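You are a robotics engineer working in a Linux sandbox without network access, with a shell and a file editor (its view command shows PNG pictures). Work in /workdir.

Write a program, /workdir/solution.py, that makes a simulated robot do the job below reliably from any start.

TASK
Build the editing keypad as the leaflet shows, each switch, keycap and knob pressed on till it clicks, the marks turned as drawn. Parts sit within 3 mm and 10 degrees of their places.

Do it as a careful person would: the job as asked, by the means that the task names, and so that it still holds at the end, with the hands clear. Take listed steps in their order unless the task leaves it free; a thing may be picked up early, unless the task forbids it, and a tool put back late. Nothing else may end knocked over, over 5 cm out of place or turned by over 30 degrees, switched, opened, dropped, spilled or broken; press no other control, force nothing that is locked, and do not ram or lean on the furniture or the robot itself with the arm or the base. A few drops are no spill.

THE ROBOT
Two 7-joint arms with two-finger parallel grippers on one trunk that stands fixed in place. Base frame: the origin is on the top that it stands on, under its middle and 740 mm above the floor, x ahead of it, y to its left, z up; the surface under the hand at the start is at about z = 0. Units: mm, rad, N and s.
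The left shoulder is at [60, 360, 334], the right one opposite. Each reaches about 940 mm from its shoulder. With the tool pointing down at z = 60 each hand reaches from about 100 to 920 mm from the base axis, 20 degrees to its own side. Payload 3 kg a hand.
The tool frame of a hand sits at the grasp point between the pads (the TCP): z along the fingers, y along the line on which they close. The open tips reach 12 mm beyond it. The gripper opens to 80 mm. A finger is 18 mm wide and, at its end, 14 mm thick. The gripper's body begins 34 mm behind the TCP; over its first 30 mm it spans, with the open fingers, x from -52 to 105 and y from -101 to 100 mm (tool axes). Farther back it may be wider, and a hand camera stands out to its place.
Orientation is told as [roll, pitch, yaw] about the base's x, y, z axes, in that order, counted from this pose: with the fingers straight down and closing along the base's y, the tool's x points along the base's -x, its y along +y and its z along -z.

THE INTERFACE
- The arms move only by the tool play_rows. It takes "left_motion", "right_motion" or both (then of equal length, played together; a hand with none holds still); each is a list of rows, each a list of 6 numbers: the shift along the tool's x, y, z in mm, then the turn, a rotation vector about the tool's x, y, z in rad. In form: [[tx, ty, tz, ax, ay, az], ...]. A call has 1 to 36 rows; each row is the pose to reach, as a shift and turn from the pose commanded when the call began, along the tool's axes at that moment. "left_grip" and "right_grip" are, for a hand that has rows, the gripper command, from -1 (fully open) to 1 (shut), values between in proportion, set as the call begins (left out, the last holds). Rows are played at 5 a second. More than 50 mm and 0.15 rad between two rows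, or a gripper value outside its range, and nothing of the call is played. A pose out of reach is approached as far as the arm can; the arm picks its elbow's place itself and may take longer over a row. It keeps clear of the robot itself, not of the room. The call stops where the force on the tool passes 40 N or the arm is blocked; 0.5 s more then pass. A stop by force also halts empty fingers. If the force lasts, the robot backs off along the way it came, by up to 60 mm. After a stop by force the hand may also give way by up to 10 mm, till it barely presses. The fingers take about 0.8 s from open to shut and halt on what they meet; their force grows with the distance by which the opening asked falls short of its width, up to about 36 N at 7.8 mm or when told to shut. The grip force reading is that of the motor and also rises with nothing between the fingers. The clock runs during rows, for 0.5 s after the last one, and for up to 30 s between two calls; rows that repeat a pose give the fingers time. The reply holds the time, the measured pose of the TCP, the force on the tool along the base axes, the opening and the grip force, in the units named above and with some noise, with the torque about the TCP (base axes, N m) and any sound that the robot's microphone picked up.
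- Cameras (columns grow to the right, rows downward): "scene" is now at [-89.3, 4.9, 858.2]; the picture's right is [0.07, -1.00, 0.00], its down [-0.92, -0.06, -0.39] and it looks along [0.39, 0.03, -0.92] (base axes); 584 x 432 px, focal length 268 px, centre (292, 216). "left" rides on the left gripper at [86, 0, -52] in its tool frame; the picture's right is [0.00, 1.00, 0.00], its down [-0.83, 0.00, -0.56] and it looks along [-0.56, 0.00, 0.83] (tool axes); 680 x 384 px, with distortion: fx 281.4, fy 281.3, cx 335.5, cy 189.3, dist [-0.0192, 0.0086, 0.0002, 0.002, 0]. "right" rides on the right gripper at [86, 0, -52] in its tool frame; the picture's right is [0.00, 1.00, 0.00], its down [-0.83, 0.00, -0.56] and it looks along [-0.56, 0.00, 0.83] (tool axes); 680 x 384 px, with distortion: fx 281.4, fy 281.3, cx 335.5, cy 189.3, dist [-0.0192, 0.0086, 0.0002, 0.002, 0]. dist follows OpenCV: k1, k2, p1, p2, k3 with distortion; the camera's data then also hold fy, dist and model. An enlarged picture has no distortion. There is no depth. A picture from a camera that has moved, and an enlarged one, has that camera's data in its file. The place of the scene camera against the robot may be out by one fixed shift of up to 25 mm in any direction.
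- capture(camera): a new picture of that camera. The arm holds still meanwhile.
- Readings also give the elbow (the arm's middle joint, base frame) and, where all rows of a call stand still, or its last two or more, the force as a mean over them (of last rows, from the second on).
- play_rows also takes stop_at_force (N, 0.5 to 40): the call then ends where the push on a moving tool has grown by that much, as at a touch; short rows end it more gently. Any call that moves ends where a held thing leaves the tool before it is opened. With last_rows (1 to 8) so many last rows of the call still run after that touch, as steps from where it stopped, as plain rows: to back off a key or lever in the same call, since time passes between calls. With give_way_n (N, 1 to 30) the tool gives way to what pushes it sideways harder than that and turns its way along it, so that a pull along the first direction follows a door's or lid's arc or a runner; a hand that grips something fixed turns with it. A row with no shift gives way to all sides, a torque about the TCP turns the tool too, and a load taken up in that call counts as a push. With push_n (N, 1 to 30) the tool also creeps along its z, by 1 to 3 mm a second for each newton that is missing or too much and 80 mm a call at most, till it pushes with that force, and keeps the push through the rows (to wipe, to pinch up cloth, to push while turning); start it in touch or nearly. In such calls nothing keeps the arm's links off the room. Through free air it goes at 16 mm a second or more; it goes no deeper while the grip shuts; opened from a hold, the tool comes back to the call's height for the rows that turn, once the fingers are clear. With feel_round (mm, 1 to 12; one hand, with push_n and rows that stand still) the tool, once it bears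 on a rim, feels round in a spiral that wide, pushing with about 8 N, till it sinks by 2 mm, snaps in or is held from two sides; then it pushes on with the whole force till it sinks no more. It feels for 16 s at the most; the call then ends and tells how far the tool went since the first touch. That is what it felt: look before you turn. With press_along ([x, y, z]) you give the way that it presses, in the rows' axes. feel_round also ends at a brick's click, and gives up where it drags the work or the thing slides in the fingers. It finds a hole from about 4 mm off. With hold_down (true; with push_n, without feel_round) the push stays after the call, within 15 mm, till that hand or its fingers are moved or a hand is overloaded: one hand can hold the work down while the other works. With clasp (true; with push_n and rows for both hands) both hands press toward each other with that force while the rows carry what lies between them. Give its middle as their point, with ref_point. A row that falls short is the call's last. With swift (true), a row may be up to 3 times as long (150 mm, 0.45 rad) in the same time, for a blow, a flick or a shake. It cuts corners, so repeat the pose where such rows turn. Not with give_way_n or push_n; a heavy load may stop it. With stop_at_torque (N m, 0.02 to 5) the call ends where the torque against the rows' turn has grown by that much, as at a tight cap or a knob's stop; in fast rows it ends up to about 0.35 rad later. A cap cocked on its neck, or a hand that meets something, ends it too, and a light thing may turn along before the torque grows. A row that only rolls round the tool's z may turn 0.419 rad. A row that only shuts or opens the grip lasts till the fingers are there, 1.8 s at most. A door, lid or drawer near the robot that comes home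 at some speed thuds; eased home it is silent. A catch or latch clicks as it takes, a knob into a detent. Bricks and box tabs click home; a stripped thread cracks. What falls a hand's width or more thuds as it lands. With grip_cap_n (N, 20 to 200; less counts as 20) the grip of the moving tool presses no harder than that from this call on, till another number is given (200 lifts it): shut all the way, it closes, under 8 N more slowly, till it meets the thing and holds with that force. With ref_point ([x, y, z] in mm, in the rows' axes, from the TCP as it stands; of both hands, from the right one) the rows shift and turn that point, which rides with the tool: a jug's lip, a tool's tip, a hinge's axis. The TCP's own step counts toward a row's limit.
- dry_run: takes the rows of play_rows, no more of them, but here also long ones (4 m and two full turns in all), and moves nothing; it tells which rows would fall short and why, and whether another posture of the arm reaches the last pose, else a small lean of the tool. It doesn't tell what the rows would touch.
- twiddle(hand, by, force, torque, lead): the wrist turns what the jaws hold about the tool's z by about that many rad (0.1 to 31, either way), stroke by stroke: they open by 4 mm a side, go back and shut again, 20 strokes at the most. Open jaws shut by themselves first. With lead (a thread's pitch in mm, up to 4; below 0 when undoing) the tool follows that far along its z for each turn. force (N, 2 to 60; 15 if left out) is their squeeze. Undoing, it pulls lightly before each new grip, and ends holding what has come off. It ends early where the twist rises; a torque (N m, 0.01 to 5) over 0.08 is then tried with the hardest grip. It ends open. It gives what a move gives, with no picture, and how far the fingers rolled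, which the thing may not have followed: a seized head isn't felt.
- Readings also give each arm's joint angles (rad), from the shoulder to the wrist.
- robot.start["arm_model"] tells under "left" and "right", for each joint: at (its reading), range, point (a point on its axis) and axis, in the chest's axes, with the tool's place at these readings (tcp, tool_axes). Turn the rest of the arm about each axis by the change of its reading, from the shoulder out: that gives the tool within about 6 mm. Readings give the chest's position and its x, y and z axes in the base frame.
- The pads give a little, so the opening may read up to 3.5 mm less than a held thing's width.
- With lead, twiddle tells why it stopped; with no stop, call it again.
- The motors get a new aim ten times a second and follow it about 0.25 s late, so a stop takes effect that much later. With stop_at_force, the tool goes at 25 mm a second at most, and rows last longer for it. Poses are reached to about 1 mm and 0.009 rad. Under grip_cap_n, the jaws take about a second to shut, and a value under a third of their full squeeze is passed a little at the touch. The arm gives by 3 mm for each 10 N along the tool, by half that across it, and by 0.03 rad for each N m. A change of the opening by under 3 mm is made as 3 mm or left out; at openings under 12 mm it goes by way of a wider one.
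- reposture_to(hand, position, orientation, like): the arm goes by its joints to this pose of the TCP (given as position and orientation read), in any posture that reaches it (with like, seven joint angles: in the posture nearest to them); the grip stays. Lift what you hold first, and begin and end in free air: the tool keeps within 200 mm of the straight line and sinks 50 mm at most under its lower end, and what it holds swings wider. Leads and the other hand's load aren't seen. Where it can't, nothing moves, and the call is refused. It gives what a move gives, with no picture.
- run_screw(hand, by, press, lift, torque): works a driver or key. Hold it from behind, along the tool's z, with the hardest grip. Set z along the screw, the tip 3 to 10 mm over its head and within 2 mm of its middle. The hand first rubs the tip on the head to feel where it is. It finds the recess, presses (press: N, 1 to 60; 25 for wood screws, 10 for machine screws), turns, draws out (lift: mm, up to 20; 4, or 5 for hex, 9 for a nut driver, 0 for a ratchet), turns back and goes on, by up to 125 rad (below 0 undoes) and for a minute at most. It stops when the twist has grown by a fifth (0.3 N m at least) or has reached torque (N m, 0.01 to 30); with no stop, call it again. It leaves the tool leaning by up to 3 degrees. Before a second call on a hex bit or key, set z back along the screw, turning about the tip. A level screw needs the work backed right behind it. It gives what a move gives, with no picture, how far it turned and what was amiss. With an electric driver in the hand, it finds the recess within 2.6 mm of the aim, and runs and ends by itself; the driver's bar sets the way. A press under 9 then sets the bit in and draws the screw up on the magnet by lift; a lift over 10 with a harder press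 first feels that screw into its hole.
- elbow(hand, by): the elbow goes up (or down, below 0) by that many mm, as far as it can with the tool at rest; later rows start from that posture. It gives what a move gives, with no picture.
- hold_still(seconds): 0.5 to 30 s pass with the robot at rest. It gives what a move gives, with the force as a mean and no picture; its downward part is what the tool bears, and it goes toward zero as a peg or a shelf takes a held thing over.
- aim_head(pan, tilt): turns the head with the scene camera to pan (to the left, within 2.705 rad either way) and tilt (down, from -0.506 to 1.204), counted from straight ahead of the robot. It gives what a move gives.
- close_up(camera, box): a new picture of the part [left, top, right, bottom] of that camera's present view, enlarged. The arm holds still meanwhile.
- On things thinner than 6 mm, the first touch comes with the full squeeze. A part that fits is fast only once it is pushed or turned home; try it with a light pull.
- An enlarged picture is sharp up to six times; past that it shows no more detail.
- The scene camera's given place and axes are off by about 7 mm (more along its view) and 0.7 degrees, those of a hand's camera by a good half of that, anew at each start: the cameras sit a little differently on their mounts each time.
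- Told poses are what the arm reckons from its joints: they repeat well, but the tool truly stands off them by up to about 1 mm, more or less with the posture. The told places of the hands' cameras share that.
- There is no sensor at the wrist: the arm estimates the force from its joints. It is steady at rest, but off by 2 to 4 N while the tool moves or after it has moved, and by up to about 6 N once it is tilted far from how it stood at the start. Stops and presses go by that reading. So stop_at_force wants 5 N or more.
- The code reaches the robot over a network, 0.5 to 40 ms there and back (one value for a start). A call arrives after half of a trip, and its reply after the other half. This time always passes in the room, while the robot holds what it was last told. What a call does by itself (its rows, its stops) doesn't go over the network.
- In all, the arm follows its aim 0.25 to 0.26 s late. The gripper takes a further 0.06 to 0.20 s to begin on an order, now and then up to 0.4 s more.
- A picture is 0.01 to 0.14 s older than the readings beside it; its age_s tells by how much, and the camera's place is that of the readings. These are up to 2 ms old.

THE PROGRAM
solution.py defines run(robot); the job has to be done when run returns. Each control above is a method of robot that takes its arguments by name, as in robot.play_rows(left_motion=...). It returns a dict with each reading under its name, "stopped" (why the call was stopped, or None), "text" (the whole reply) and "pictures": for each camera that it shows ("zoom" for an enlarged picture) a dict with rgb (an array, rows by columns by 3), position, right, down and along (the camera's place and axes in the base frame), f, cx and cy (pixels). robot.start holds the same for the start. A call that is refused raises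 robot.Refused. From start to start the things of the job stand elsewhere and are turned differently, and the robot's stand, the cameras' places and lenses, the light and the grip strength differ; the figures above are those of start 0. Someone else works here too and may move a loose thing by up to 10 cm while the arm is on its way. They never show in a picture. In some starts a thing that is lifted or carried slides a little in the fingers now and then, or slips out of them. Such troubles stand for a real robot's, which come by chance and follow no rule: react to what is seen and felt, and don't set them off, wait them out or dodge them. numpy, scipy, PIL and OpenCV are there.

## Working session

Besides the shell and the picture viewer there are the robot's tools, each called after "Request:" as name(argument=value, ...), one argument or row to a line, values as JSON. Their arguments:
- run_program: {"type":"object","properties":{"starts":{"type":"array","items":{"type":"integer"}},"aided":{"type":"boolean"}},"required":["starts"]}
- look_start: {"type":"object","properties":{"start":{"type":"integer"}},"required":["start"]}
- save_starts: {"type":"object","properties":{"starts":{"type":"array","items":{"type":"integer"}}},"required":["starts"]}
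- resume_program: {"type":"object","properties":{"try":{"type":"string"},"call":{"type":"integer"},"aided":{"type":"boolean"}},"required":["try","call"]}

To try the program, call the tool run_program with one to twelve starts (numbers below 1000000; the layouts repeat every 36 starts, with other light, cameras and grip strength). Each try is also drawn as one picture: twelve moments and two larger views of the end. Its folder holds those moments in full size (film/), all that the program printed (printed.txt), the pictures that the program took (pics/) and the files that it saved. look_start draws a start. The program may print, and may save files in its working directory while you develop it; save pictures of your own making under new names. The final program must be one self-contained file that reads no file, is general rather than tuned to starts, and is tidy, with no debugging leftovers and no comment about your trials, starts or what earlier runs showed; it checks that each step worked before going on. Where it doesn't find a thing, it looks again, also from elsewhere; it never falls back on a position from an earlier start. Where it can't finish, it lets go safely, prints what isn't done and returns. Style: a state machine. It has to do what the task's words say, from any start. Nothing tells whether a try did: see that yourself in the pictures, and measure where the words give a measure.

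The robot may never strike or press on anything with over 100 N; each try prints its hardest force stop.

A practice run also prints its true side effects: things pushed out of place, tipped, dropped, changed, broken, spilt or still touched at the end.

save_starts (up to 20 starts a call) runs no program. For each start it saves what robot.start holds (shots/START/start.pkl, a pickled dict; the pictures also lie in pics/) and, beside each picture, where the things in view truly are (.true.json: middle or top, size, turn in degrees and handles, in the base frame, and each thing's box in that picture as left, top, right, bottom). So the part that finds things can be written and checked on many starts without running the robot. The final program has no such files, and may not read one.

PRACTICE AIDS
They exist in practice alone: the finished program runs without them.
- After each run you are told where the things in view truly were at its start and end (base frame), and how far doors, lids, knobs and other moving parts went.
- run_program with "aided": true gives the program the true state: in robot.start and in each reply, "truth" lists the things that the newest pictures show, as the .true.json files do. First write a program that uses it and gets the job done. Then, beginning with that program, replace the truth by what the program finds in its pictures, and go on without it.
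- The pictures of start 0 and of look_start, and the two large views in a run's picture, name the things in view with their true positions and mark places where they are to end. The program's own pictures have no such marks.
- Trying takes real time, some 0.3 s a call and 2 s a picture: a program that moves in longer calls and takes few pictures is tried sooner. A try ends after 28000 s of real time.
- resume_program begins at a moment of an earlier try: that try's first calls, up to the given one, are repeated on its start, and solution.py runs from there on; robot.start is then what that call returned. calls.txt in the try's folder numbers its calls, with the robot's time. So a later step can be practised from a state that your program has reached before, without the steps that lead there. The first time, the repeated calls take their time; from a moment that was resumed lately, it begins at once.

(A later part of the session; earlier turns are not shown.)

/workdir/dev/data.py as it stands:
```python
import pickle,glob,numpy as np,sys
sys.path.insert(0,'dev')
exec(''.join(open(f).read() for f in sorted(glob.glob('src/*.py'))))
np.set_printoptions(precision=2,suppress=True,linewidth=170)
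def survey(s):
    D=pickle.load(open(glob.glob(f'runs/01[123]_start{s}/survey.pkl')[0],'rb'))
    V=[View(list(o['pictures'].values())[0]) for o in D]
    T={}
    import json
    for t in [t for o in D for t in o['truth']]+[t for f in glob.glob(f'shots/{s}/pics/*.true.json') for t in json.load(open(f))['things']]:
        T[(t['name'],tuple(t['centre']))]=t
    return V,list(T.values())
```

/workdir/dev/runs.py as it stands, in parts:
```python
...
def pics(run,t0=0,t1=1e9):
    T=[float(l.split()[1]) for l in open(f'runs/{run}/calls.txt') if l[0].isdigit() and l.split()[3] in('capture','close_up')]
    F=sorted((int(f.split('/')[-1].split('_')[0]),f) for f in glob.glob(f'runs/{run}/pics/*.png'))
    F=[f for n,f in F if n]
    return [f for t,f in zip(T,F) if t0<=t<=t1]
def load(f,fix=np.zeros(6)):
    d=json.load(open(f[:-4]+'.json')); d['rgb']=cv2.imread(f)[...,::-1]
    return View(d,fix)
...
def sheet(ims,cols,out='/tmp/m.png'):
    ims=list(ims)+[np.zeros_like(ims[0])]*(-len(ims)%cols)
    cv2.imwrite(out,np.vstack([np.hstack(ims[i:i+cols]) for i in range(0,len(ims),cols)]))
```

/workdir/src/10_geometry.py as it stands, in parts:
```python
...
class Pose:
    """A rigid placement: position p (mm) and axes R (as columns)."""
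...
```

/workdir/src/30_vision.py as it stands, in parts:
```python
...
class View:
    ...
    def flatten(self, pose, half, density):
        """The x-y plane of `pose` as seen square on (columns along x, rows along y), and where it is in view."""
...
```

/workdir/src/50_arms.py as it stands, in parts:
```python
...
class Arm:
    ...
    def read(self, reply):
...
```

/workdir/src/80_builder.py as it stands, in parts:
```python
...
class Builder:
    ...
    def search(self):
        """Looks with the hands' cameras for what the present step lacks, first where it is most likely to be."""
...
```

```bash
cd /workdir && cat src/80_builder.py; cat dev/dbg.py dev/build.sh dev/brief.py
```

```text
# ---------------------------------------------------------------- the state machine

FREE_HEIGHT = np.array([5, 5, 3, 1e-5, 1e-5, 1.0])
CALIBRATION_LEEWAY = np.array([4, 4, 4, 0.01, 0.01, 0.01, 10, 10, 1.0, 0.002, 0.002, 0.05])
HIDDEN_ZONE = np.array([220.0, 400.0])  # the left shoulder stands between this and the scene camera
SCENE_LEEWAY = np.array([20, 20, 20, 0.012, 0.012, 0.012, 0.01, 0.01, 0.01, 1e-5, 1e-5, 1e-5])


class Builder:
    """Each method named in `run` is a state: it does one step, checks it, and returns the next state."""

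    def __init__(self, robot):
        self.robot = robot
        self.arms = [Arm(robot, "left"), Arm(robot, "right")]
        self.bench = Bench([arm.shoulder for arm in self.arms])
        self.arm, self.job = None, None
        self.scene_fix = np.zeros(6)
        self.planners = {arm: Planner(arm, self.bench) for arm in self.arms}
        self.given_up, self.searches, self.lost_at = set(), 0, None

    def run(self):
        state = self.clear_view
        for _ in range(1200):
            if state is None:
                break
            log(state.__name__, max(arm.time for arm in self.arms))  #DBG
            if max(arm.time for arm in self.arms) > 1100: state = self.finish  #DBG
            state = state()

    # ---- helpers

    @property
    def planner(self):
        return self.planners[self.arm]

    def setback(self, at, state):
        self.planner.setbacks.append(at)
        return state

    def go(self, goal):
        way = self.planner.way(goal)
        return bool(way) and self.arm.move(*way, rest=1)

    def go_ready(self):
        """Brings the working arm to the middle of the table, with its elbow up."""
        arm = self.arm
        if arm.at[2] < CARRY - 1:
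            arm.move(at_level(arm.at, CARRY))
        turned = np.r_[arm.ready[:3], arm.at[3:]]
        arm.move(turned)
        if not arm.reposture(arm.ready):
            arm.move(arm.ready)

    def use(self, arm):
        """Parks the working arm and brings in this one (or none)."""
        if arm is not self.arm:
            if self.arm:
                self.go_ready()
                self.arm.reposture(self.arm.park)
            self.arm = arm
            if arm:
                arm.reposture(arm.ready)

    def scene(self, box=None):
        if box is None:
            return View(self.robot.capture(camera="scene")["pictures"]["scene"], self.scene_fix)
        return View(self.robot.close_up(camera="scene", box=box)["pictures"]["zoom"], self.scene_fix)

    def measure_case(self, view, height=1.0, tilt=0.002):
        """Finds the case in a hand's picture, where it was or else anywhere near; tells whether it did."""
        shape, case = case_shape(self.bench.slots), self.bench.case
        found = (fit_case(view, shape, [case], height, tilt)
                 or fit_case(view, shape, guess_case(view, case.p, (110, 110)), height, tilt))
        if found:
            log("    case", found.p, float(np.degrees(found.yaw)), np.degrees(turn_vector(found.R @ case.R.T)), found.p - case.p)  #DBG
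            self.bench.case = Pose.flat(*found.p, found.yaw)
        return found

    # ---- getting to know the bench

    def clear_view(self):
        for arm in self.arms:
            arm.move(np.r_[min(arm.at[0], 400), arm.at[1:]])
            arm.reposture(arm.park)
        self.robot.aim_head(pan=0.0, tilt=1.2)
        return self.find_case

    def find_case(self):
        bench, view = self.bench, self.scene()
        bench.leaflet = find_leaflet(view)
        guesses = guess_case(view, np.array([280.0, 60.0]), (220, 360))
        close = self.scene(zoom_box(view, guesses[0](at_height(CASE_RIM, PLATE_Z)), 15))
        for guess in guesses:
            bench.case = guess
            self.use(min(self.arms, key=lambda arm: np.linalg.norm(arm.shoulder - guess.p[:2])))
            if self.calibrate_hand():
                break
        else:
            return self.finish
        seen = fit_case(close, case_shape(bench.slots), [guess], 20.0) or guess
        shift = close.told.R.T @ (bench.case.p - seen.p)
        close.camera = close.told.nudged(np.r_[shift, 0, 0, 0])
        self.scene_fix, _ = calibrate([close], case_shape(bench.slots), bench.case, SCENE_LEEWAY)
        view.camera = view.told.nudged(self.scene_fix)
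        bench.leaflet, bench.leaflet_margin = find_leaflet(view), 9.0
        log("    scene", self.scene_fix[:3], np.degrees(self.scene_fix[3:]), seen is guess, "leaflet", bench.leaflet.p, float(np.degrees(bench.leaflet.yaw)))  #DBG
        return self.survey

    def calibrate_hand(self):
        """Looks at the case from several stances to learn how the working hand's camera sits."""
        arm, bench, views = self.arm, self.bench, []
        for z, yaw, pitch in ((160, 0, 0), (100, 1.5, 0), (90, 0, 0.5), (110, 0, -0.35), (150, -1.5, 0), (90, -2.9, 0)):
            yaw = arm.bearing(bench.case.p) + arm.sign * yaw
            inward = arm.ready[:2] - bench.case.p[:2]
            inward *= min(1.0, 80 / np.linalg.norm(inward))
            stances = [stance((*bench.case.p[:2] + share * inward, z), yaw, pitch) for share in (0, 0.5, 1)]
            if any(self.planner.fits(at, 80) and self.go(at) for at in stances):
                view = arm.look()
                if self.measure_case(view, 5.0, 0.01):
                    views.append(view)
                elif not views:
                    return False
        if len(views) < 2:
            return False
        arm.fix, case = calibrate(views, case_shape(bench.slots), Pose.flat(*bench.case.p[:2], 0, bench.case.yaw), CALIBRATION_LEEWAY)
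        log("    fix", arm.side, len(views), arm.fix[:3], np.degrees(arm.fix[3:]), case.p, float(np.degrees(case.yaw)), float(np.degrees(case.tilt)))  #DBG
        bench.case, arm.calibrated = Pose.flat(*case.p, case.yaw), True
        return True

    def survey(self):
        """Finds the loose parts with the scene camera, piece by piece of the table."""
        self.use(None)
        whole = self.scene()
        corners = whole.project(at_height(rectangle(-30, 600, -460, 600), 0))
        low, high, size = np.maximum(corners.min(0), 0), np.minimum(corners.max(0), whole.size), np.array([104, 77])
        self.bench.parts = []
        for corner in grid(low, high - size, size - 12):
            view = self.scene([int(value) for value in (*corner, *corner + size)])
            self.bench.note(view, *footprint(view))
        log("    parts", [(part.kind.name[:5], *map(int, part.pose.p[:2])) for part in self.bench.parts], [kind.name for kind in self.bench.missing()])  #DBG
        return self.choose

    # ---- moving parts

    def choose(self):
        """Picks the next job: a part straight to its slot if possible, else one to a better spot."""
        bench = self.bench
        slots = bench.next_slots(self.given_up)
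        if not slots:
            return self.finish
        wanted = [part for part in bench.parts if any(slot.kind is part.kind for slot in slots)]
        if not wanted:
            return self.search
        if self.arm and max(abs(self.arm.joints[2]), abs(self.arm.joints[4])) > 0.6:
            self.go_ready()
        first = self.arm or min(self.arms, key=lambda arm: np.linalg.norm(arm.shoulder - bench.case.p[:2]))
        second = next(arm for arm in self.arms if arm is not first)
        for arm, direct in ((first, True), (second, True), (second, False), (first, True), (first, False)):
            self.use(arm)
            if not arm.calibrated and not self.calibrate_hand():
                continue
            self.job = self.planner.fitting(slots) if direct else self.planner.shifting(wanted)
            if self.job:
                log("  JOB", arm.side, self.job.part.kind.name, self.job.grip.on(self.job.part.pose), "->", self.job.slot and self.job.slot.name, self.job.goal, len(self.job.way))  #DBG
                return self.approach
        return self.search

    def approach(self):
        """Goes over the part and makes sure that it is still there."""
        arm, job = self.arm, self.job
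        part = job.part
        if not arm.move(*job.way, rest=1, opening=job.grip.opening):
            return self.setback(job.grip.on(part.pose), self.choose)
        view = arm.look([part.pose.p + 8 * UP], 32)
        self.bench.parts.remove(part)
        found = [new for new in self.bench.note(view, part.pose.p, (45, 45))
                 if new.kind is part.kind and np.linalg.norm(new.pose.p - part.pose.p) < 20]
        if not found:
            log("    not there")  #DBG
            self.lost_at = part.pose.p
            self.bench.note(arm.look(), part.pose.p, (125, 125))
            return self.setback(job.grip.on(part.pose), self.choose)
        job.part = found[0]
        yaw = part.pose.yaw + (wrap(job.part.pose.yaw - part.pose.yaw, part.kind.period) if part.kind.period else 0)
        job.part.pose = Pose.flat(*job.part.pose.p, yaw)
        log("    seen", job.part.pose.p - part.pose.p, float(np.degrees(wrap(yaw - part.pose.yaw))), job.part.score)  #DBG
        at = job.grip.on(job.part.pose)
        if not self.planner.fits(at, job.grip.opening, [job.part]) or arm.trouble([at]):
            return self.setback(at, self.choose)
        return self.take

    def take(self):
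        """Lowers the fingers round the part, feels for the table, and grips the part at the right height."""
        arm, job = self.arm, self.job
        part, kind, grip = job.part, job.part.kind, job.grip
        at = grip.on(part.pose)
        if not arm.move(at_level(at, 58), raised(at, kind.top + 5 - grip.tips), rest=2, step=15):
            return self.back_off
        view = arm.look([part.pose.p + 8 * UP], 16)
        pose, edges = fit([view], kind.shape, part.pose, reaches=(2.5, 1.2, 0.6, 0.5))
        log("    two views", pose.p - part.pose.p, likeness(kind, pose, edges))  #DBG
        if likeness(kind, pose, edges) < (0.4 if grip.pitch else 0.6):
            return self.back_off
        grounded = raised(grip.on(part.pose if grip.pitch else pose), -grip.tips)
        if not arm.creep(grounded, (4,)) or not arm.touch_down(grounded[2] - 6):
            return self.back_off
        table = arm.pose.p[2] - grounded[2]
        if abs(table) > 2.5:
            return self.back_off
        part.pose = fit([view], kind.shape, pose.moved(table * UP))[0]
        arm.creep(at_level(arm.at, grounded[2] + table + grip.tips), (-grip.tips / 3, 0) if grip.tips > 3 else (0,))
        job.held = arm.pose.inverse() @ part.pose
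        arm.move(arm.at, rest=2, opening=0)
        log("    gripped", table, job.held.p, arm.width)  #DBG
        if arm.stopped or not kind.width - 4 < arm.width < grip.opening - 3:
            return self.back_off
        self.bench.parts.remove(part)
        return self.carry

    def back_off(self):
        arm, job = self.arm, self.job
        arm.move(arm.at, rest=1, opening=job.grip.opening)
        arm.move(at_level(arm.at, CARRY))
        job.part.pose = Pose.flat(*job.part.pose.p[:2], 0, job.part.pose.yaw)
        return self.setback(arm.at, self.choose)

    def carry(self):
        arm, job = self.arm, self.job
        if arm.move(at_level(arm.at, CARRY)) and not self.planner.way(job.goal):
            self.go_ready()
        if arm.stopped or not self.go(job.goal):
            return self.mishap
        return self.aim if job.slot else self.set_down

    def mishap(self):
        arm = self.arm
        log("    MISHAP", arm.stopped, arm.width, arm.pose.p)  #DBG
        print("MISHAP", arm.time, self.job.part.kind.name, arm.width, arm.pose.p)  #DBG
        if arm.width > self.job.part.kind.width - 5:
            return self.setback(self.job.goal, self.put_aside)
        self.lost_at = arm.pose.p
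        arm.move(at_level(arm.at, 110), rest=1, opening=60)
        self.bench.note(arm.look(), arm.pose.p, (125, 125))
        return self.choose

    def put_aside(self):
        arm, job = self.arm, self.job
        arm.move(at_level(arm.at, CARRY))
        job.slot = None
        for spot in self.bench.free_spots(arm.at):
            job.goal = stance((*spot, job.grip.height), arm.at[3], arm.at[4])
            if self.go(job.goal):
                break
        return self.set_down

    def set_down(self):
        arm, job = self.arm, self.job
        arm.move(at_level(arm.at, job.goal[2] + 9), step=15)
        arm.touch_down(job.goal[2] - 8)
        pose = arm.pose @ job.held
        arm.move(arm.at, rest=2, opening=job.grip.opening + 3)
        arm.move(at_level(arm.at, CARRY), rest=1)
        self.lost_at = pose.p
        found = self.bench.note(arm.look([pose.p], 32), pose.p, (40, 40))
        log("    set down", pose.p, [(part.kind.name, part.pose.p) for part in found])  #DBG
        return self.choose

    def aim(self):
        """Measures how the part sits in the fingers and where its slot is, and brings the two together."""
        arm, job, slot = self.arm, self.job, self.job.slot
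        kind = slot.kind
        view = arm.look([arm.pose(job.held.p) + 6 * UP], 15)
        guess = view.tool @ Pose(job.held.p * (1, 0, 1), job.held.R)
        pose, edges = fit([view], kind.shape, guess, np.array([1.5, 1.5, 0.02, 0.02, 0.02, 0.05]), (2, 1, 0.6, 0.5))
        loose, _ = fit([view], kind.shape, pose, np.array([2, 2, 2, 0.03, 0.03, 0.03]), (0.6, 0.5))  #DBG
        held = view.tool.inverse() @ pose
        log("    held", held.p - job.held.p, np.degrees(guess.step_to(pose)[3:]), likeness(kind, pose, edges), "free", (view.tool.inverse() @ loose).p - job.held.p, held.p)  #DBG
        if likeness(kind, pose, edges) < 0.55 or pose.tilt > 0.08 or abs(held.p[0] - job.held.p[0]) > 1.5:
            print("SLID", arm.time, slot.name, held.p - job.held.p, round(pose.tilt, 2), round(likeness(kind, pose, edges), 2))  #DBG
            return self.setback(job.goal, self.put_aside)
        view = arm.look()
        view.screens.append((kind.body, pose))
        case = self.measure_case(view)
        if not case:
            return self.setback(job.goal, self.put_aside)
        yaw = arm.pose.yaw + (wrap(case.yaw - pose.yaw, kind.period) if kind.period else wrap(case.yaw - arm.pose.yaw, np.pi))
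        rim = case((*slot.home.p[:2], slot.rim))
        job.goal = stance(rim - tool_pose((0, 0, 0), yaw)(held.p), yaw)
        job.point = held.p
        if not self.planner.fits(job.goal, job.grip.opening, [self.bench.case]):
            return self.setback(job.goal, self.put_aside)
        arm.move(at_level(job.goal, CARRY), raised(job.goal, 9), step=15)
        arm.creep(job.goal, (6, 4, 2), held.p)
        return self.press

    def press(self):
        """Sets the part on its slot with a light touch, then pushes till it clicks."""
        arm, job, slot = self.arm, self.job, self.job.slot
        seat = job.goal[2] - slot.rim + slot.home.p[2]
        arm.touch_down(seat - 4)
        sunk = job.goal[2] - arm.pose.p[2]
        log("    touch", sunk, arm.clicked, arm.pose.p[:2] - job.goal[:2])  #DBG
        if not arm.clicked and sunk > 1.8:
            arm.touch_down(seat - 9, 22)
            log("    push", job.goal[2] - arm.pose.p[2], arm.clicked, arm.force)  #DBG
        if not arm.clicked:
            arm.look([arm.pose(job.point)], 20)  #DBG
            arm.move(at_level(arm.at, arm.pose.p[2]), rest=2, push_n=25, feel_round=2.5)
            log("    feel", job.goal[2] - arm.pose.p[2], arm.clicked, arm.force, arm.pose.p[:2] - job.goal[:2])  #DBG
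        if arm.clicked:
            return self.let_go
        arm.move(at_level(arm.at, CARRY), rest=1, step=15)
        job.presses += 1
        return self.aim if job.presses < 2 else self.setback(job.goal, self.put_aside)

    def let_go(self):
        """Opens the fingers and checks that the part stays where it belongs."""
        arm, job, slot = self.arm, self.job, self.job.slot
        if arm.pose.p[2] - arm.at[2] > 1:
            arm.move(at_level(arm.at, arm.pose.p[2]))
        arm.move(raised(arm.at, 0.5), rest=2, opening=job.grip.opening)
        arm.move(at_level(arm.at, CARRY), rest=1)
        home = self.bench.case @ slot.home
        view = arm.look([home.p + 8 * UP], 20)
        shape = Shape([], slot.kind.shape.marks) if slot.kind.shape.marks else slot.kind.shape
        pose, edges = fit([view], shape, home, np.array([2, 2, 0.05, 1e-5, 1e-5, 0.1]), (3, 2, 1, 0.5))
        log("    after", home.step_to(pose)[:3], float(np.degrees(home.step_to(pose)[5])), agreement(edges, pose, slot.kind is not KNOB))  #DBG
        slot.filled = True
        return self.choose

    def search(self):
        """Looks with the hands' cameras for what the present step lacks, first where it is most likely to be."""
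        bench = self.bench
        slots = bench.next_slots(self.given_up)
        self.searches += 1
        if self.searches > 4:
            self.given_up.update(slots)
            return self.choose
        for planner in self.planners.values():
            planner.setbacks.clear()
        known = len([part for part in bench.parts if any(slot.kind is part.kind for slot in slots)])
        if known:
            return self.survey
        likely = [HIDDEN_ZONE] if self.lost_at is None else [self.lost_at[:2], HIDDEN_ZONE]
        spots = likely + sorted(grid((60, -340), (500, 500), 125), key=lambda spot: min(np.linalg.norm(spot - likely, axis=1)))[:8]
        for spot in spots:
            self.use(min(self.arms, key=lambda arm: np.linalg.norm(arm.shoulder - spot)))
            way = self.planner.viewpoint(spot)
            if way and self.arm.move(*way, rest=1, opening=80):
                found = bench.note(self.arm.look([(*spot, 5)], 75), spot, (110, 110))
                log("    searched", spot, [(part.kind.name[:5], *map(int, part.pose.p[:2])) for part in found])  #DBG
                if any(slot.kind is part.kind for slot in slots for part in found):
                    self.searches -= 1
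                    return self.choose
        self.given_up.update(slots)
        return self.choose

    def finish(self):
        self.use(None)
        undone = [slot.name for slot in self.bench.slots if not slot.filled]
        print("Not done: " + ", ".join(undone) if undone else "The keypad is built.")
        return None


def run(robot):
    Builder(robot).run()


np.set_printoptions(precision=2, suppress=True, linewidth=200)
LOG = []


def log(*items):
    LOG.append(" ".join(f"{i:.2f}" if isinstance(i, float) else str(i) for i in items))
    with open("log.txt", "a") as f:
        f.write(LOG[-1] + "\n")
#!/bin/bash
# dev build keeps the #DBG lines; "final" drops them
cd /workdir
if [ "$1" = final ]; then cat src/*.py | grep -v '#DBG' > solution.py
else cat src/*.py dev/dbg.py $1 > solution.py; fi
python -m pyflakes solution.py 2>/dev/null; python -c "import solution"
import sys,re
# one line per job
txt=open(sys.argv[1]+'/log.txt').read().split('\n')
line='';t=0;nx=0
def num(s): return re.findall(r'-?\d+\.?\d*',s)
for l in txt:
    w=l.split()
    if not w: continue
    if not l.startswith(' '):
        t=w[1]
        if w[0] not in('choose','approach','take','carry','aim','press','let_go','set_down'): line+=' <'+w[0]+'>'
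        continue
    if w[0]=='x': nx+=1
    elif w[0]=='JOB':
        print(line); m=re.match(r'\s*JOB (\w)\w* (\w+)[^[]*\[(.*?)\] -> (.*?) \[',l); a=[float(v) for v in m[3].split()]
        line=f"{float(t):.0f} x{nx} {m[1]} {m[2][:4]}({a[0]:.0f},{a[1]:.0f},{a[4]:.1f})>{m[4].replace('switch ','s').replace(' keycap','')}"; nx=0
    elif w[0]=='two': n=num(l); line+=f' v{n[3]}'
    elif w[0]=='gripped': line+=f' z{float(w[1]):.1f} w'+w[-1][:-1]
    elif w[0]=='held': n=num(l); line+=f' h{float(n[0]):.1f}/{n[6]}/{float(n[9]):.1f}'
    elif w[0]=='creep': n=num(l); cr=f'{float(n[0]):.1f},{float(n[1]):.1f}'
    elif w[0]=='touch': line+=f' c({cr}) T{w[1]}{"*" if w[2]=="True" else ""}'
    elif w[0] in('push','feel'): line+=f' {w[0][0].upper()}{w[1]}{"*" if w[2]=="True" else ""}'
    elif w[0]=='after': n=num(l); line+=f' a({float(n[0]):.1f},{float(n[1]):.1f})'
    elif w[0]=='not': line+=' GONE'
    elif w[0]=='.' and ('40 N' in l or 'passed' in l or 'block' in l or 'overload' in l): line+=' !!'
print(line)
```

```bash
cd /workdir && for s in 0 3; do echo "== $s"; python dev/brief.py runs/019_start$s | cut -c1-170; done; head -30 runs/019_start3/log.txt | cut -c1-220
```

```text
== 0
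 <clear_view> <find_case> <survey>
44 x0 l swit(395,64,0.0)>s1 v0.96 z-0.0 w13.1 h0.0/0.65/1.1 c(-0.1,-0.4) T5.37* a(-0.1,0.1)
72 x0 l swit(372,290,0.0)>s2 v0.98 z0.1 w13.1 h-0.4/0.98/0.4 c(0.1,0.1) T4.06 P5.26* a(0.8,-0.9)
94 x0 l swit(412,303,0.0)>s3 v0.95 z-0.0 w13.1 h-0.5/1.00/0.4 c(0.1,0.9) T2.41 P5.71* a(0.7,-0.8)
116 x2 l swit(265,43,0.0)>s4 v0.97 z0.2 w13.1 h0.2/0.99/1.0 c(0.0,-0.1) T1.82 P5.22* a(0.8,-0.1)
138 x2 l swit(409,19,0.0)>s5 v0.99 z-0.2 w13.1 h-0.8/0.98/0.6 c(-0.1,-0.4) T1.56 F5.46* a(1.0,-1.0)
161 x2 l swit(220,35,0.0)>s6 v1.00 z-0.1 w13.1 h-0.7/1.00/0.5 c(0.6,-0.2) T4.33 P5.83* a(1.0,-0.6)
184 x8 r swit(106,127,0.0)>s7 v0.97 z0.1 w13.1 h0.5/0.57/1.3 c(-0.2,0.3) T-0.48 F4.42* a(1.0,1.0)
235 x2 r swit(232,273,0.0)>s8 v0.99 z0.1 w13.1 h-1.5/1.00/0.9 c(0.1,-0.2) T3.65 P5.15* a(0.3,0.4)
269 x0 l swit(112,42,-0.3)>None GONE
283 x0 l swit(150,82,0.0)>s9 v0.99 z0.2 w13.1 h-0.1/1.00/0.8 c(-0.3,-0.1) T4.10 P5.40* a(0.4,-0.2)
315 x0 l yell(361,-43,0.0)>yellow v1.00 z0.1 w17.1 h-0.5/1.00/-0.4 c(0.1,0.0) T3.03 P4.53* a(0.7,-0.3)
340 x0 l blac(382,-90,0.0)>black v0.97 z-0.1 w17.1 h-0.3/1.00/-0.4 c(-0.0,-0.1) T2.66 P4.46* a(1.2,-0.3)
361 x2 l red(329,54,0.0)>red v1.00 z-0.0 w17.1 h-0.5/1.00/-0.4 c(0.6,0.4) T3.27 P4.57* a(0.4,-0.4)
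382 x2 l pink(173,44,0.0)>pink v0.99 z-0.0 w17.1 h-0.2/1.00/-0.3 c(0.3,0.1) T3.92* a(0.3,-0.3)
401 x2 l blue(292,-78,0.0)>blue v0.98 z-0.3 w17.1 h-0.7/1.00/-0.7 c(0.1,0.3) T2.80 P4.70* a(1.2,-0.8)
423 x0 l whit(191,116,0.0)>white v1.00 z0.1 w17.1 h-0.6/1.00/-0.4 c(-0.6,0.1) T2.23 P2.73 F4.13* a(1.0,-0.3)
458 x0 l purp(259,-15,0.0)>purple v1.00 z-0.1 w17.1 h-1.4/0.99/-0.8 c(0.1,-0.0) T1.58 F5.48* a(0.1,0.4)
489 x0 l oran(168,-95,0.0)>orange v0.99 z-0.1 w17.1 h-0.6/1.00/-0.7 c(0.1,0.3) T3.26 P4.76* a(0.8,-0.3)
510 x2 r gree(154,-238,0.8)>None
522 x0 l gree(151,-242,-0.5)>None v0.99 z-0.2 w16.9
554 x0 l gree(351,-162,0.0)>green v1.00 z0.1 w17.1 h-1.2/0.98/-0.5 c(0.8,0.2) T2.56 P4.66* a(0.7,-0.1)
579 x0 l knob(383,362,0.0)>knob 1 GONE
581 x0 l knob(232,-182,0.0)>knob 1 v0.77 z0.2 w21.1 h-0.4/1.00/-0.4 <put_aside>
604 x0 l knob(290,31,0.0)>knob 2 v0.99 !! z0.2 w21.1 h-0.7/1.00/-0.5 <put_aside>
626 x0 l knob(382,362,0.0)>knob 1 v0.99 z-0.0 w20.7 h-0.8/1.00/-0.1 c(0.1,0.4) T1.94 P13.54* a(-1.9,0.5) <search>
662 x0 l knob(290,29,0.0)>knob 2 GONE
668 x0 l knob(291,29,0.0)>knob 2 GONE
670 x0 l knob(291,29,0.0)>knob 2 v0.84 z-0.0 w20.7 h-0.8/1.00/-0.3 <put_aside> <search>
699 x0 l knob(290,30,0.0)>knob 2 GONE
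704 x0 l knob(290,30,0.0)>knob 2 v0.37 <back_off>
710 x0 l knob(290,30,0.0)>knob 2 GONE
711 x0 l knob(290,30,0.0)>knob 2 v0.91 z-0.2 w21.3 h-0.1/0.98/-0.1 c(-0.4,0.2) T0.53 F15.73* a(-1.4,-0.0) <finish>
== 3
 <clear_view> <find_case> <survey>
43 x0 l swit(441,96,0.0)>s1 v0.98 <back_off>
59 x0 l swit(298,164,0.0)>s1
60 x0 l swit(354,227,0.0)>s1 v0.98 <back_off>
67 x0 l swit(326,294,0.0)>s1 v1.00 <back_off>
75 x0 l swit(315,381,0.0)>s1 v0.98 <back_off>
91 x0 l swit(350,215,0.0)>s1 v0.95 <back_off>
104 x0 l swit(293,151,0.0)>s1
106 x0 l swit(323,282,0.0)>s1 v0.99 <back_off>
115 x0 l swit(340,531,0.0)>s1 v1.00 <back_off>
132 x8 l swit(332,518,0.0)>s1 v0.98 <back_off>
150 x0 l swit(325,525,0.0)>s1 v0.99 <back_off>
167 x14 l swit(340,220,0.0)>s1 v0.98 <back_off>
184 x0 l swit(284,157,0.0)>s1 v0.99 <back_off>
190 x0 l swit(312,286,0.0)>s1 v0.98 <back_off>
199 x0 l swit(290,166,0.0)>s1
208 x0 l swit(345,230,0.0)>s1 v0.98 <back_off>
214 x0 l swit(316,296,0.0)>s1 v0.99 <back_off>
223 x14 l swit(350,215,0.0)>s1 v0.95 <back_off>
239 x0 l swit(323,283,0.0)>s1 v0.97 <back_off>
248 x0 l swit(345,230,0.0)>s1
257 x0 l swit(316,297,0.0)>s1
261 x1 l swit(304,369,0.0)>s1 v0.96 <back_off>
279 x8 l swit(315,371,0.0)>s1 v0.94 <back_off>
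296 x10 l swit(350,216,0.0)>s1
308 x0 l swit(323,283,0.0)>s1
312 x0 l swit(344,230,0.0)>s1
321 x0 l swit(316,297,0.0)>s1
325 x10 l swit(350,215,0.0)>s1
336 x0 l swit(323,283,0.0)>s1
340 x0 l swit(344,230,0.0)>s1
349 x0 l swit(316,297,0.0)>s1
353 x10 l swit(350,215,0.0)>s1
363 x0 l swit(323,283,0.0)>s1
367 x0 l swit(344,230,0.0)>s1
376 x0 l swit(316,297,0.0)>s1
380 x10 l swit(349,215,0.0)>s1
391 x0 l swit(323,283,0.0)>s1
394 x0 l swit(344,230,0.0)>s1
403 x0 l swit(316,297,0.0)>s1
407 x10 l swit(349,215,0.0)>s1
418 x0 l swit(322,283,0.0)>s1
422 x0 l swit(344,230,0.0)>s1
431 x0 l swit(316,297,0.0)>s1
435 x10 l swit(349,215,0.0)>s1
446 x0 l swit(323,283,0.0)>s1
449 x0 l swit(345,230,0.0)>s1
458 x0 l swit(316,297,0.0)>s1
462 x10 l swit(349,216,0.0)>s1
474 x0 l swit(323,283,0.0)>s1
477 x0 l swit(344,230,0.0)>s1
486 x0 l swit(316,297,0.0)>s1
490 x10 l swit(350,215,0.0)>s1
501 x0 l swit(322,283,0.0)>s1
505 x0 l swit(344,230,0.0)>s1
514 x0 l swit(316,297,0.0)>s1
518 x10 l swit(350,215,0.0)>s1
529 x0 l swit(323,283,0.0)>s1
532 x0 l swit(344,230,0.0)>s1
542 x0 l swit(316,297,0.0)>s1
545 x10 l swit(332,517,0.0)>s1 v0.98 <back_off>
562 x12 l swit(349,215,0.0)>s1
585 x0 l swit(323,283,0.0)>s1
589 x0 l swit(344,230,0.0)>s1
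598 x0 l swit(316,297,0.0)>s1
602 x14 l swit(350,216,0.0)>s1
613 x0 l swit(323,283,0.0)>s1
615 x0 l swit(345,230,0.0)>s1
625 x0 l swit(316,297,0.0)>s1
629 x12 l swit(350,216,0.0)>s1
640 x0 l swit(323,283,0.0)>s1
643 x0 l swit(344,231,0.0)>s1
652 x0 l swit(316,297,0.0)>s1
662 x12 l swit(350,215,0.0)>s1
673 x0 l swit(323,283,0.0)>s1
677 x0 l swit(344,230,0.0)>s1
686 x0 l swit(316,297,0.0)>s1
690 x12 l swit(349,216,0.0)>s1
701 x0 l swit(323,283,0.0)>s1
704 x0 l swit(344,230,0.0)>s1
714 x0 l swit(316,297,0.0)>s1
718 x12 l swit(349,216,0.0)>s1
729 x0 l swit(322,283,0.0)>s1
732 x0 l swit(344,230,0.0)>s1
741 x0 l swit(316,297,0.0)>s1
745 x12 l swit(350,215,0.0)>s1
756 x0 l swit(323,283,0.0)>s1
760 x0 l swit(344,230,0.0)>s1
769 x0 l swit(316,297,0.0)>s1
773 x12 l swit(349,216,0.0)>s1
784 x0 l swit(322,283,0.0)>s1
788 x0 l swit(344,230,0.0)>s1
797 x0 l swit(316,297,0.0)>s1
801 x12 l swit(349,215,0.0)>s1
812 x0 l swit(323,283,0.0)>s1
816 x0 l swit(344,230,0.0)>s1
825 x0 l swit(316,297,0.0)>s1
829 x12 l swit(350,216,0.0)>s1
840 x0 l swit(323,283,0.0)>s1
844 x0 l swit(344,230,0.0)>s1
853 x0 l swit(316,297,0.0)>s1
857 x12 l swit(349,216,0.0)>s1
868 x0 l swit(323,283,0.0)>s1
871 x0 l swit(344,230,0.0)>s1
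881 x0 l swit(316,297,0.0)>s1
885 x12 l swit(349,215,0.0)>s1
896 x0 l swit(323,283,0.0)>s1
899 x0 l swit(344,230,0.0)>s1
908 x0 l swit(316,297,0.0)>s1
912 x6 l swit(340,525,0.0)>s1 v0.99 z-0.2 w13.2 h-0.0/0.21/0.6 <put_aside>
949 x0 l swit(411,-168,0.0)>s2 v0.98 <back_off>
962 x0 l swit(349,215,0.0)>s1
966 x0 l swit(411,-168,0.0)>s1 v0.96 <back_off>
975 x0 l swit(323,283,0.0)>s1
980 x0 l swit(417,-154,0.0)>s2 v1.00 <back_off>
994 x0 l swit(344,230,0.0)>s2
997 x0 l swit(316,297,0.0)>s2
1001 x8 l swit(412,-167,0.0)>s2 v0.97 <back_off>
1016 x0 l swit(350,216,0.0)>s1
1019 x0 l swit(323,283,0.0)>s1
1023 x0 l swit(344,230,0.0)>s2
1032 x0 l swit(316,297,0.0)>s2
1036 x10 l swit(349,215,0.0)>s2
1047 x0 l swit(323,283,0.0)>s1
1050 x0 l swit(344,230,0.0)>s2
1060 x0 l swit(316,297,0.0)>s2
1064 x10 l swit(350,215,0.0)>s2
1075 x0 l swit(323,283,0.0)>s1
1077 x0 l swit(344,231,0.0)>s2
1087 x0 l swit(316,297,0.0)>s2
1091 x10 l swit(349,215,0.0)>s2
clear_view 0.00
find_case 7.20
    case [285.46  49.71   1.01] 169.54 [-0.15  0.41 -1.46] [8.79 4.71 1.01]
    case [296.28  45.95   0.81] 169.42 [-0.51 -0.31 -0.12] [10.82 -3.76 -0.2 ]
    case [286.05  49.24   1.21] 169.90 [-0.3   0.2   0.48] [-10.23   3.29   0.4 ]
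    case [285.98  49.91   0.63] 169.31 [-0.09  0.23 -0.58] [-0.08  0.67 -0.58]
    case [288.94  60.58   0.68] 169.52 [0.68 0.11 0.21] [ 2.96 10.67  0.05]
    case [298.86  58.62   0.6 ] 169.45 [ 0.56 -0.3  -0.07] [ 9.92 -1.96 -0.08]
    fix left 6 [-0.52 -0.27  0.76] [0.   0.13 0.1 ] [298.77  58.62   0.07] 169.53 0.01
    scene [-12.54 -10.84  -7.8 ] [ 0.43 -0.01  0.53] False leaflet [495.87 154.75   0.  ] 3.08
survey 31.80
    parts [('yello', 142, -9), ('green', 170, 191), ('switc', 58, 139), ('black', 224, -154), ('orang', 276, -128), ('red k', 283, -182), ('knob', 363, -124), ('white', 301, -63), ('blue ', 282, 225), ('knob', 369, 311),
choose 42.70
  JOB left switch [440.64  95.92  19.8    0.34   0.  ] -> switch 1 [365.51  24.94  39.02   6.1    0.  ] 1
approach 51.50
    seen [ -3.81 -12.49  -0.  ] -1.16 0.99
take 53.40
    two views [-0.24  0.22 -0.  ] 0.98
   . left 56.90 stopped in row 5 (left hand): the force on the tool changed by as much as was asked; the commanded pose now lies on the row's line, as far along as the tool got None [436.7  82.7  23.7] [-0.2  1.1  2.1] 2
back_off 56.90
choose 58.70
  JOB left switch [297.91 164.04  19.8    0.36   0.  ] -> switch 1 [365.51  24.94  39.02   6.1    0.  ] 1
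approach 58.70
    seen [ -4.73 -12.76  -0.  ] -0.42 0.97
choose 60.40
  JOB left switch [353.92 227.31  19.8    0.49   0.  ] -> switch 1 [365.51  24.94  39.02   6.1    0.  ] 1
approach 60.40
    seen [ -3.74 -12.3   -0.  ] -0.82 0.99
take 61.70
    two views [-0.18  0.12 -0.  ] 0.98
```

```bash
cd /workdir && grep -h "left the tool" runs/019_start*/log.txt | cut -c1-160; for s in 0 1 2 3 4 5 6 7 8 9 10 11; do echo -n "$s: drops $(grep -c 'left the tool' runs/019_start$s/log.txt) grips $(grep -c 'gripped' runs/019_start$s/log.txt); "; done; ls runs/019_start0
```

```text
   . left 81.00 stopped in row 6 (left hand): the held thing left the tool; the commanded pose is now the measured one None [301.6 161.   67.5] [ 0.9 -0.4  0.2]
    MISHAP stopped in row 6 (left hand): the held thing left the tool; the commanded pose is now the measured one 0.00 [301.6 161.   67.5]
   . left 134.20 stopped in row 2 (left hand): the held thing left the tool; the commanded pose is now the measured one None [423.7 279.   67.9] [ 0.6 -0.7 -1.9
    MISHAP stopped in row 2 (left hand): the held thing left the tool; the commanded pose is now the measured one 0.00 [423.7 279.   67.9]
   . left 227.10 stopped in row 1 (left hand): the held thing left the tool; the commanded pose is now the measured one None [367.3 415.   68.1] [ 0.9 -0.8 -0.2
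    MISHAP stopped in row 1 (left hand): the held thing left the tool; the commanded pose is now the measured one 0.00 [367.3 415.   68.1]
   . left 268.80 stopped in row 1 (left hand): the held thing left the tool; the commanded pose is now the measured one None [419.9 182.9  67.7] [ 1.9 -0.8 -2.5
    MISHAP stopped in row 1 (left hand): the held thing left the tool; the commanded pose is now the measured one 0.00 [419.9 182.9  67.7]
   . left 718.20 stopped in row 9 (left hand): the held thing left the tool; the commanded pose is now the measured one None [253.6 115.   67.3] [ 1.3 -1.3 -0.9
    MISHAP stopped in row 9 (left hand): the held thing left the tool; the commanded pose is now the measured one 0.00 [253.6 115.   67.3]
   . right 101.10 stopped in row 5 (right hand): the held thing left the tool; the commanded pose is now the measured one None [166.9 -98.1  67.6] [ 0.4 -1.   2
    MISHAP stopped in row 5 (right hand): the held thing left the tool; the commanded pose is now the measured one 0.00 [166.9 -98.1  67.6]
   . right 316.20 stopped in row 7 (right hand): the held thing left the tool; the commanded pose is now the measured one None [232.8  17.6  69.6] [-0.6  0.2  1
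    MISHAP stopped in row 7 (right hand): the held thing left the tool; the commanded pose is now the measured one 0.00 [232.8  17.6  69.6]
   . right 727.80 stopped in row 6 (right hand): the held thing left the tool; the commanded pose is now the measured one thud [250.5 -59.5 137. ] [-0.3 -1.7  2
    MISHAP stopped in row 6 (right hand): the held thing left the tool; the commanded pose is now the measured one 0.00 [250.5 -59.5 137. ]
   . right 749.30 stopped in row 9 (right hand): the held thing left the tool; the commanded pose is now the measured one None [216.3 -85.8 109. ] [0.  0.9 3.6]
    MISHAP stopped in row 9 (right hand): the held thing left the tool; the commanded pose is now the measured one 0.00 [216.3 -85.8 109. ]
   . right 320.90 stopped in row 5 (right hand): the held thing left the tool; the commanded pose is now the measured one thud [254.6 253.1  68.1] [ 1.4 -1.9  0
    MISHAP stopped in row 5 (right hand): the held thing left the tool; the commanded pose is now the measured one 0.00 [254.6 253.1  68.1]
   . left 581.00 stopped in row 12 (left hand): the held thing left the tool; the commanded pose is now the measured one None [276.  200.4  67.8] [0.1 0.4 0.7] 
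    MISHAP stopped in row 12 (left hand): the held thing left the tool; the commanded pose is now the measured one 0.00 [276.  200.4  67.8]
   . right 221.50 stopped in row 2 (right hand): the held thing left the tool; the commanded pose is now the measured one None [178.9 165.4  67.9] [ 0.5  1.7 -0
    MISHAP stopped in row 2 (right hand): the held thing left the tool; the commanded pose is now the measured one 0.00 [178.9 165.4  67.9]
   . right 117.30 stopped in row 6 (right hand): the held thing left the tool; the commanded pose is now the measured one None [254.6  93.4  68. ] [2.3 0.4 1. ]
    MISHAP stopped in row 6 (right hand): the held thing left the tool; the commanded pose is now the measured one 0.00 [254.6  93.4  68. ]
   . right 215.10 stopped in row 5 (right hand): the held thing left the tool; the commanded pose is now the measured one None [162.7 -65.7  68.5] [ 2.4 -1.3 -0
    MISHAP stopped in row 5 (right hand): the held thing left the tool; the commanded pose is now the measured one 0.00 [162.7 -65.7  68.5]
   . left 214.20 stopped in row 5 (left hand): the held thing left the tool; the commanded pose is now the measured one None [387.7 228.8  66.8] [-0.5 -0.2 -0.4
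   . left 369.90 stopped in row 2 (left hand): the held thing left the tool; the commanded pose is now the measured one None [400.2 -18.9  67.3] [-1.3  1.3  0.2
    MISHAP stopped in row 2 (left hand): the held thing left the tool; the commanded pose is now the measured one 0.00 [400.2 -18.9  67.3]
   . right 777.90 stopped in row 4 (right hand): the held thing left the tool; the commanded pose is now the measured one None [368.7 208.9  68.1] [-0.5 -2.9  0
0: drops 0 grips 24; 1: drops 0 grips 26; 2: drops 0 grips 22; 3: drops 0 grips 1; 4: drops 4 grips 29; 5: drops 0 grips 31; 6: drops 2 grips 23; 7: drops 0 grips 32; 8: drops 4 grips 34; 9: drops 4 grips 30; 10: drops 10 grips 28; 11: drops 8 grips 31; calls.txt
film
film.png
log.txt
pics
printed.txt
solution.py
```

```bash
cd /workdir && cat dev/runs.py dev/collect.py; ls runs/019_start10/pics | head -8; ls runs/019_start10/pics | wc -l; sed -n 1,12p runs/019_start10/calls.txt | cut -c1-200; cat runs/019_start10/printed.txt | cut -c1-200
```

```text
exec(open('/workdir/dev/data.py').read())
import json,re
def log(*a): pass
def pics(run,t0=0,t1=1e9):
    T=[float(l.split()[1]) for l in open(f'runs/{run}/calls.txt') if l[0].isdigit() and l.split()[3] in('capture','close_up')]
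    F=sorted((int(f.split('/')[-1].split('_')[0]),f) for f in glob.glob(f'runs/{run}/pics/*.png'))
    F=[f for n,f in F if n]
    return [f for t,f in zip(T,F) if t0<=t<=t1]
def load(f,fix=np.zeros(6)):
    d=json.load(open(f[:-4]+'.json')); d['rgb']=cv2.imread(f)[...,::-1]
    return View(d,fix)
def fixes(run):
    F={}
    for l in open(f'runs/{run}/log.txt'):
        if l.split()[:1]==['fix']:
            n=[float(v) for v in re.findall(r'-?\d+\.?\d*',l)]; F[l.split()[1]]=np.r_[n[1:4],np.radians(n[4:7])]
    return F
def overlay(view,shape,pose,crop=None,k=1):
    im=cv2.resize(view.image[...,::-1].astype(np.uint8),None,fx=k,fy=k,interpolation=cv2.INTER_CUBIC)
    e=Edges(view,shape,pose)
    for p,m in zip(view.project(pose(e.points)),e.marked):
        cv2.circle(im,tuple(np.round(((p+.5)*k-.5)*16).astype(int)),14,(0,255,0) if m else (0,0,255),-1,cv2.LINE_AA,4)
    if crop:
        c=(view.project(pose((0,0,6)))+.5)*k; h=crop*view.scale(pose.p)*k
        im=cv2.resize(cv2.getRectSubPix(im,(int(2*h),int(2*h)),tuple(map(float,c))),(400,400),interpolation=cv2.INTER_AREA)
    return im
def sheet(ims,cols,out='/tmp/m.png'):
    ims=list(ims)+[np.zeros_like(ims[0])]*(-len(ims)%cols)
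    cv2.imwrite(out,np.vstack([np.hstack(ims[i:i+cols]) for i in range(0,len(ims),cols)]))
exec(open('dev/runs.py').read())
def collect(r):
    """(arm, kind, [hover, near]) for vertical picks"""
    L=open(f'runs/{r}/log.txt').read().split('\n'); out=[]; job=None
    T=[float(l.split()[1]) for l in open(f'runs/{r}/calls.txt') if l[0].isdigit() and l.split()[3] in('capture','close_up')]
    P=pics(r)
    for i,l in enumerate(L):
        if l.startswith('  JOB'):
            m=re.match(r'\s*JOB (\w+) (.*?) \[(.*?)\]',l); job=(m[1],m[2],np.array(m[3].split(),float))
        if l.startswith('take') and 'two views' in L[i+1]:
            t=float(l.split()[1]); k=int(np.argmin(np.abs(np.array(T)-t)))
            out.append((*job,P[k],P[k+1]))
    return out
MOUNT=Pose((86,0,-52),Rotation.from_matrix(np.array([[0,1,0],[-.83,0,-.56],[-.56,0,.83]]).T).as_matrix())
def wides(r):
    """(view, filled names, case guess, slot name) at each aim"""
    L=open(f'runs/{r}/log.txt').read().split('\n'); filled=[]; out=[]; case=None
    T=np.array([float(l.split()[1]) for l in open(f'runs/{r}/calls.txt') if l[0].isdigit() and l.split()[3] in('capture','close_up')]); P=pics(r)
    for i,l in enumerate(L):
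        if l.startswith('  JOB'): m=re.match(r'\s*JOB (\w+) (.*?) \[(.*?)\] -> (.*?) \[',l)
        if l.startswith('    case'): n=[float(x) for x in re.findall(r'-?\d+\.?\d*',l)]; case=Pose.flat(*n[:3],np.radians(n[3]))
        if l.startswith('let_go'): filled=filled+[m[4]]
        if l.startswith('aim'):
            k=int(np.argmin(np.abs(T-float(l.split()[1]))))
            f=[p for p in P[k:k+2] if 'zoom' not in p]
            if f: out.append((f[0],m[1],m[2],filled,case))
    return out
def wide_view(r,f,arm,name):
    kind=[k for k in KINDS if k.name==name][0]
    v=load(f,fixes(r)[arm]); tool=v.told@MOUNT.inverse()
    fingers=[tool@Pose.flat(0,0,0,yaw)@Pose((0,kind.width/2-.6,0)) for yaw in (0,np.pi)]
    v.screens=[(PALM,tool)]+[(s,f) for s in FINGER for f in fingers]+[(kind.body,Pose.flat(*tool((0,0,12.5+kind.tips)),tool.yaw))]
    return v
000_left.json
000_left.png
000_right.json
000_right.png
000_scene.json
000_scene.png
007_scene.json
007_scene.png
450
1 1.0 s play_rows
2 4.2 s reposture_to
3 5.4 s play_rows
4 7.4 s reposture_to
5 8.7 s aim_head
6 8.7 s capture
7 9.4 s close_up
8 12.7 s reposture_to
9 12.7 s dry_run
10 14.9 s play_rows
11 14.9 s capture
12 15.3 s dry_run
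MISHAP 81.0 switch 0.0 [301.6 161.   67.5]
MISHAP 134.2 switch 0.0 [423.7 279.   67.9]
MISHAP 227.1 switch 0.0 [367.3 415.   68.1]
MISHAP 268.8 switch 0.0 [419.9 182.9  67.7]
MISHAP 718.2 pink keycap 0.0 [253.6 115.   67.3]
SLID 965.2 orange keycap [-1.83  1.83 -0.01] 0.03 0.78
Not done: switch 8, switch 9, pink keycap, orange keycap, knob 1, knob 2
```

```bash
cd /workdir && cat > /tmp/drops.py <<'E'
exec(open('dev/runs.py').read())
ims=[]
for s in (4,6,8,9,10,11):
    r=f'019_start{s}'
    for l in open(f'runs/{r}/printed.txt'):
        if l.startswith('MISHAP') and ' 0.0 ' in l:
            t=float(l.split()[1]); p=np.array(re.search(r'\[(.*)\]',l)[1].split(),float)
            f=pics(r,t,t+6)[0]
            v=load(f)
            im,_=v.flatten(Pose((p[0],p[1],8)),90,2.0)
            im=np.ascontiguousarray(im[::-1,:,::-1].astype(np.uint8))
            cv2.putText(im,f"{s} t{t:.0f} {l.split()[2]}",(5,18),0,0.55,(0,0,255),2)
            cv2.drawMarker(im,(180,180),(0,255,0),0,8)
            ims.append(im)
sheet(ims,4)
E
python /tmp/drops.py
```

```text
(no output)
```

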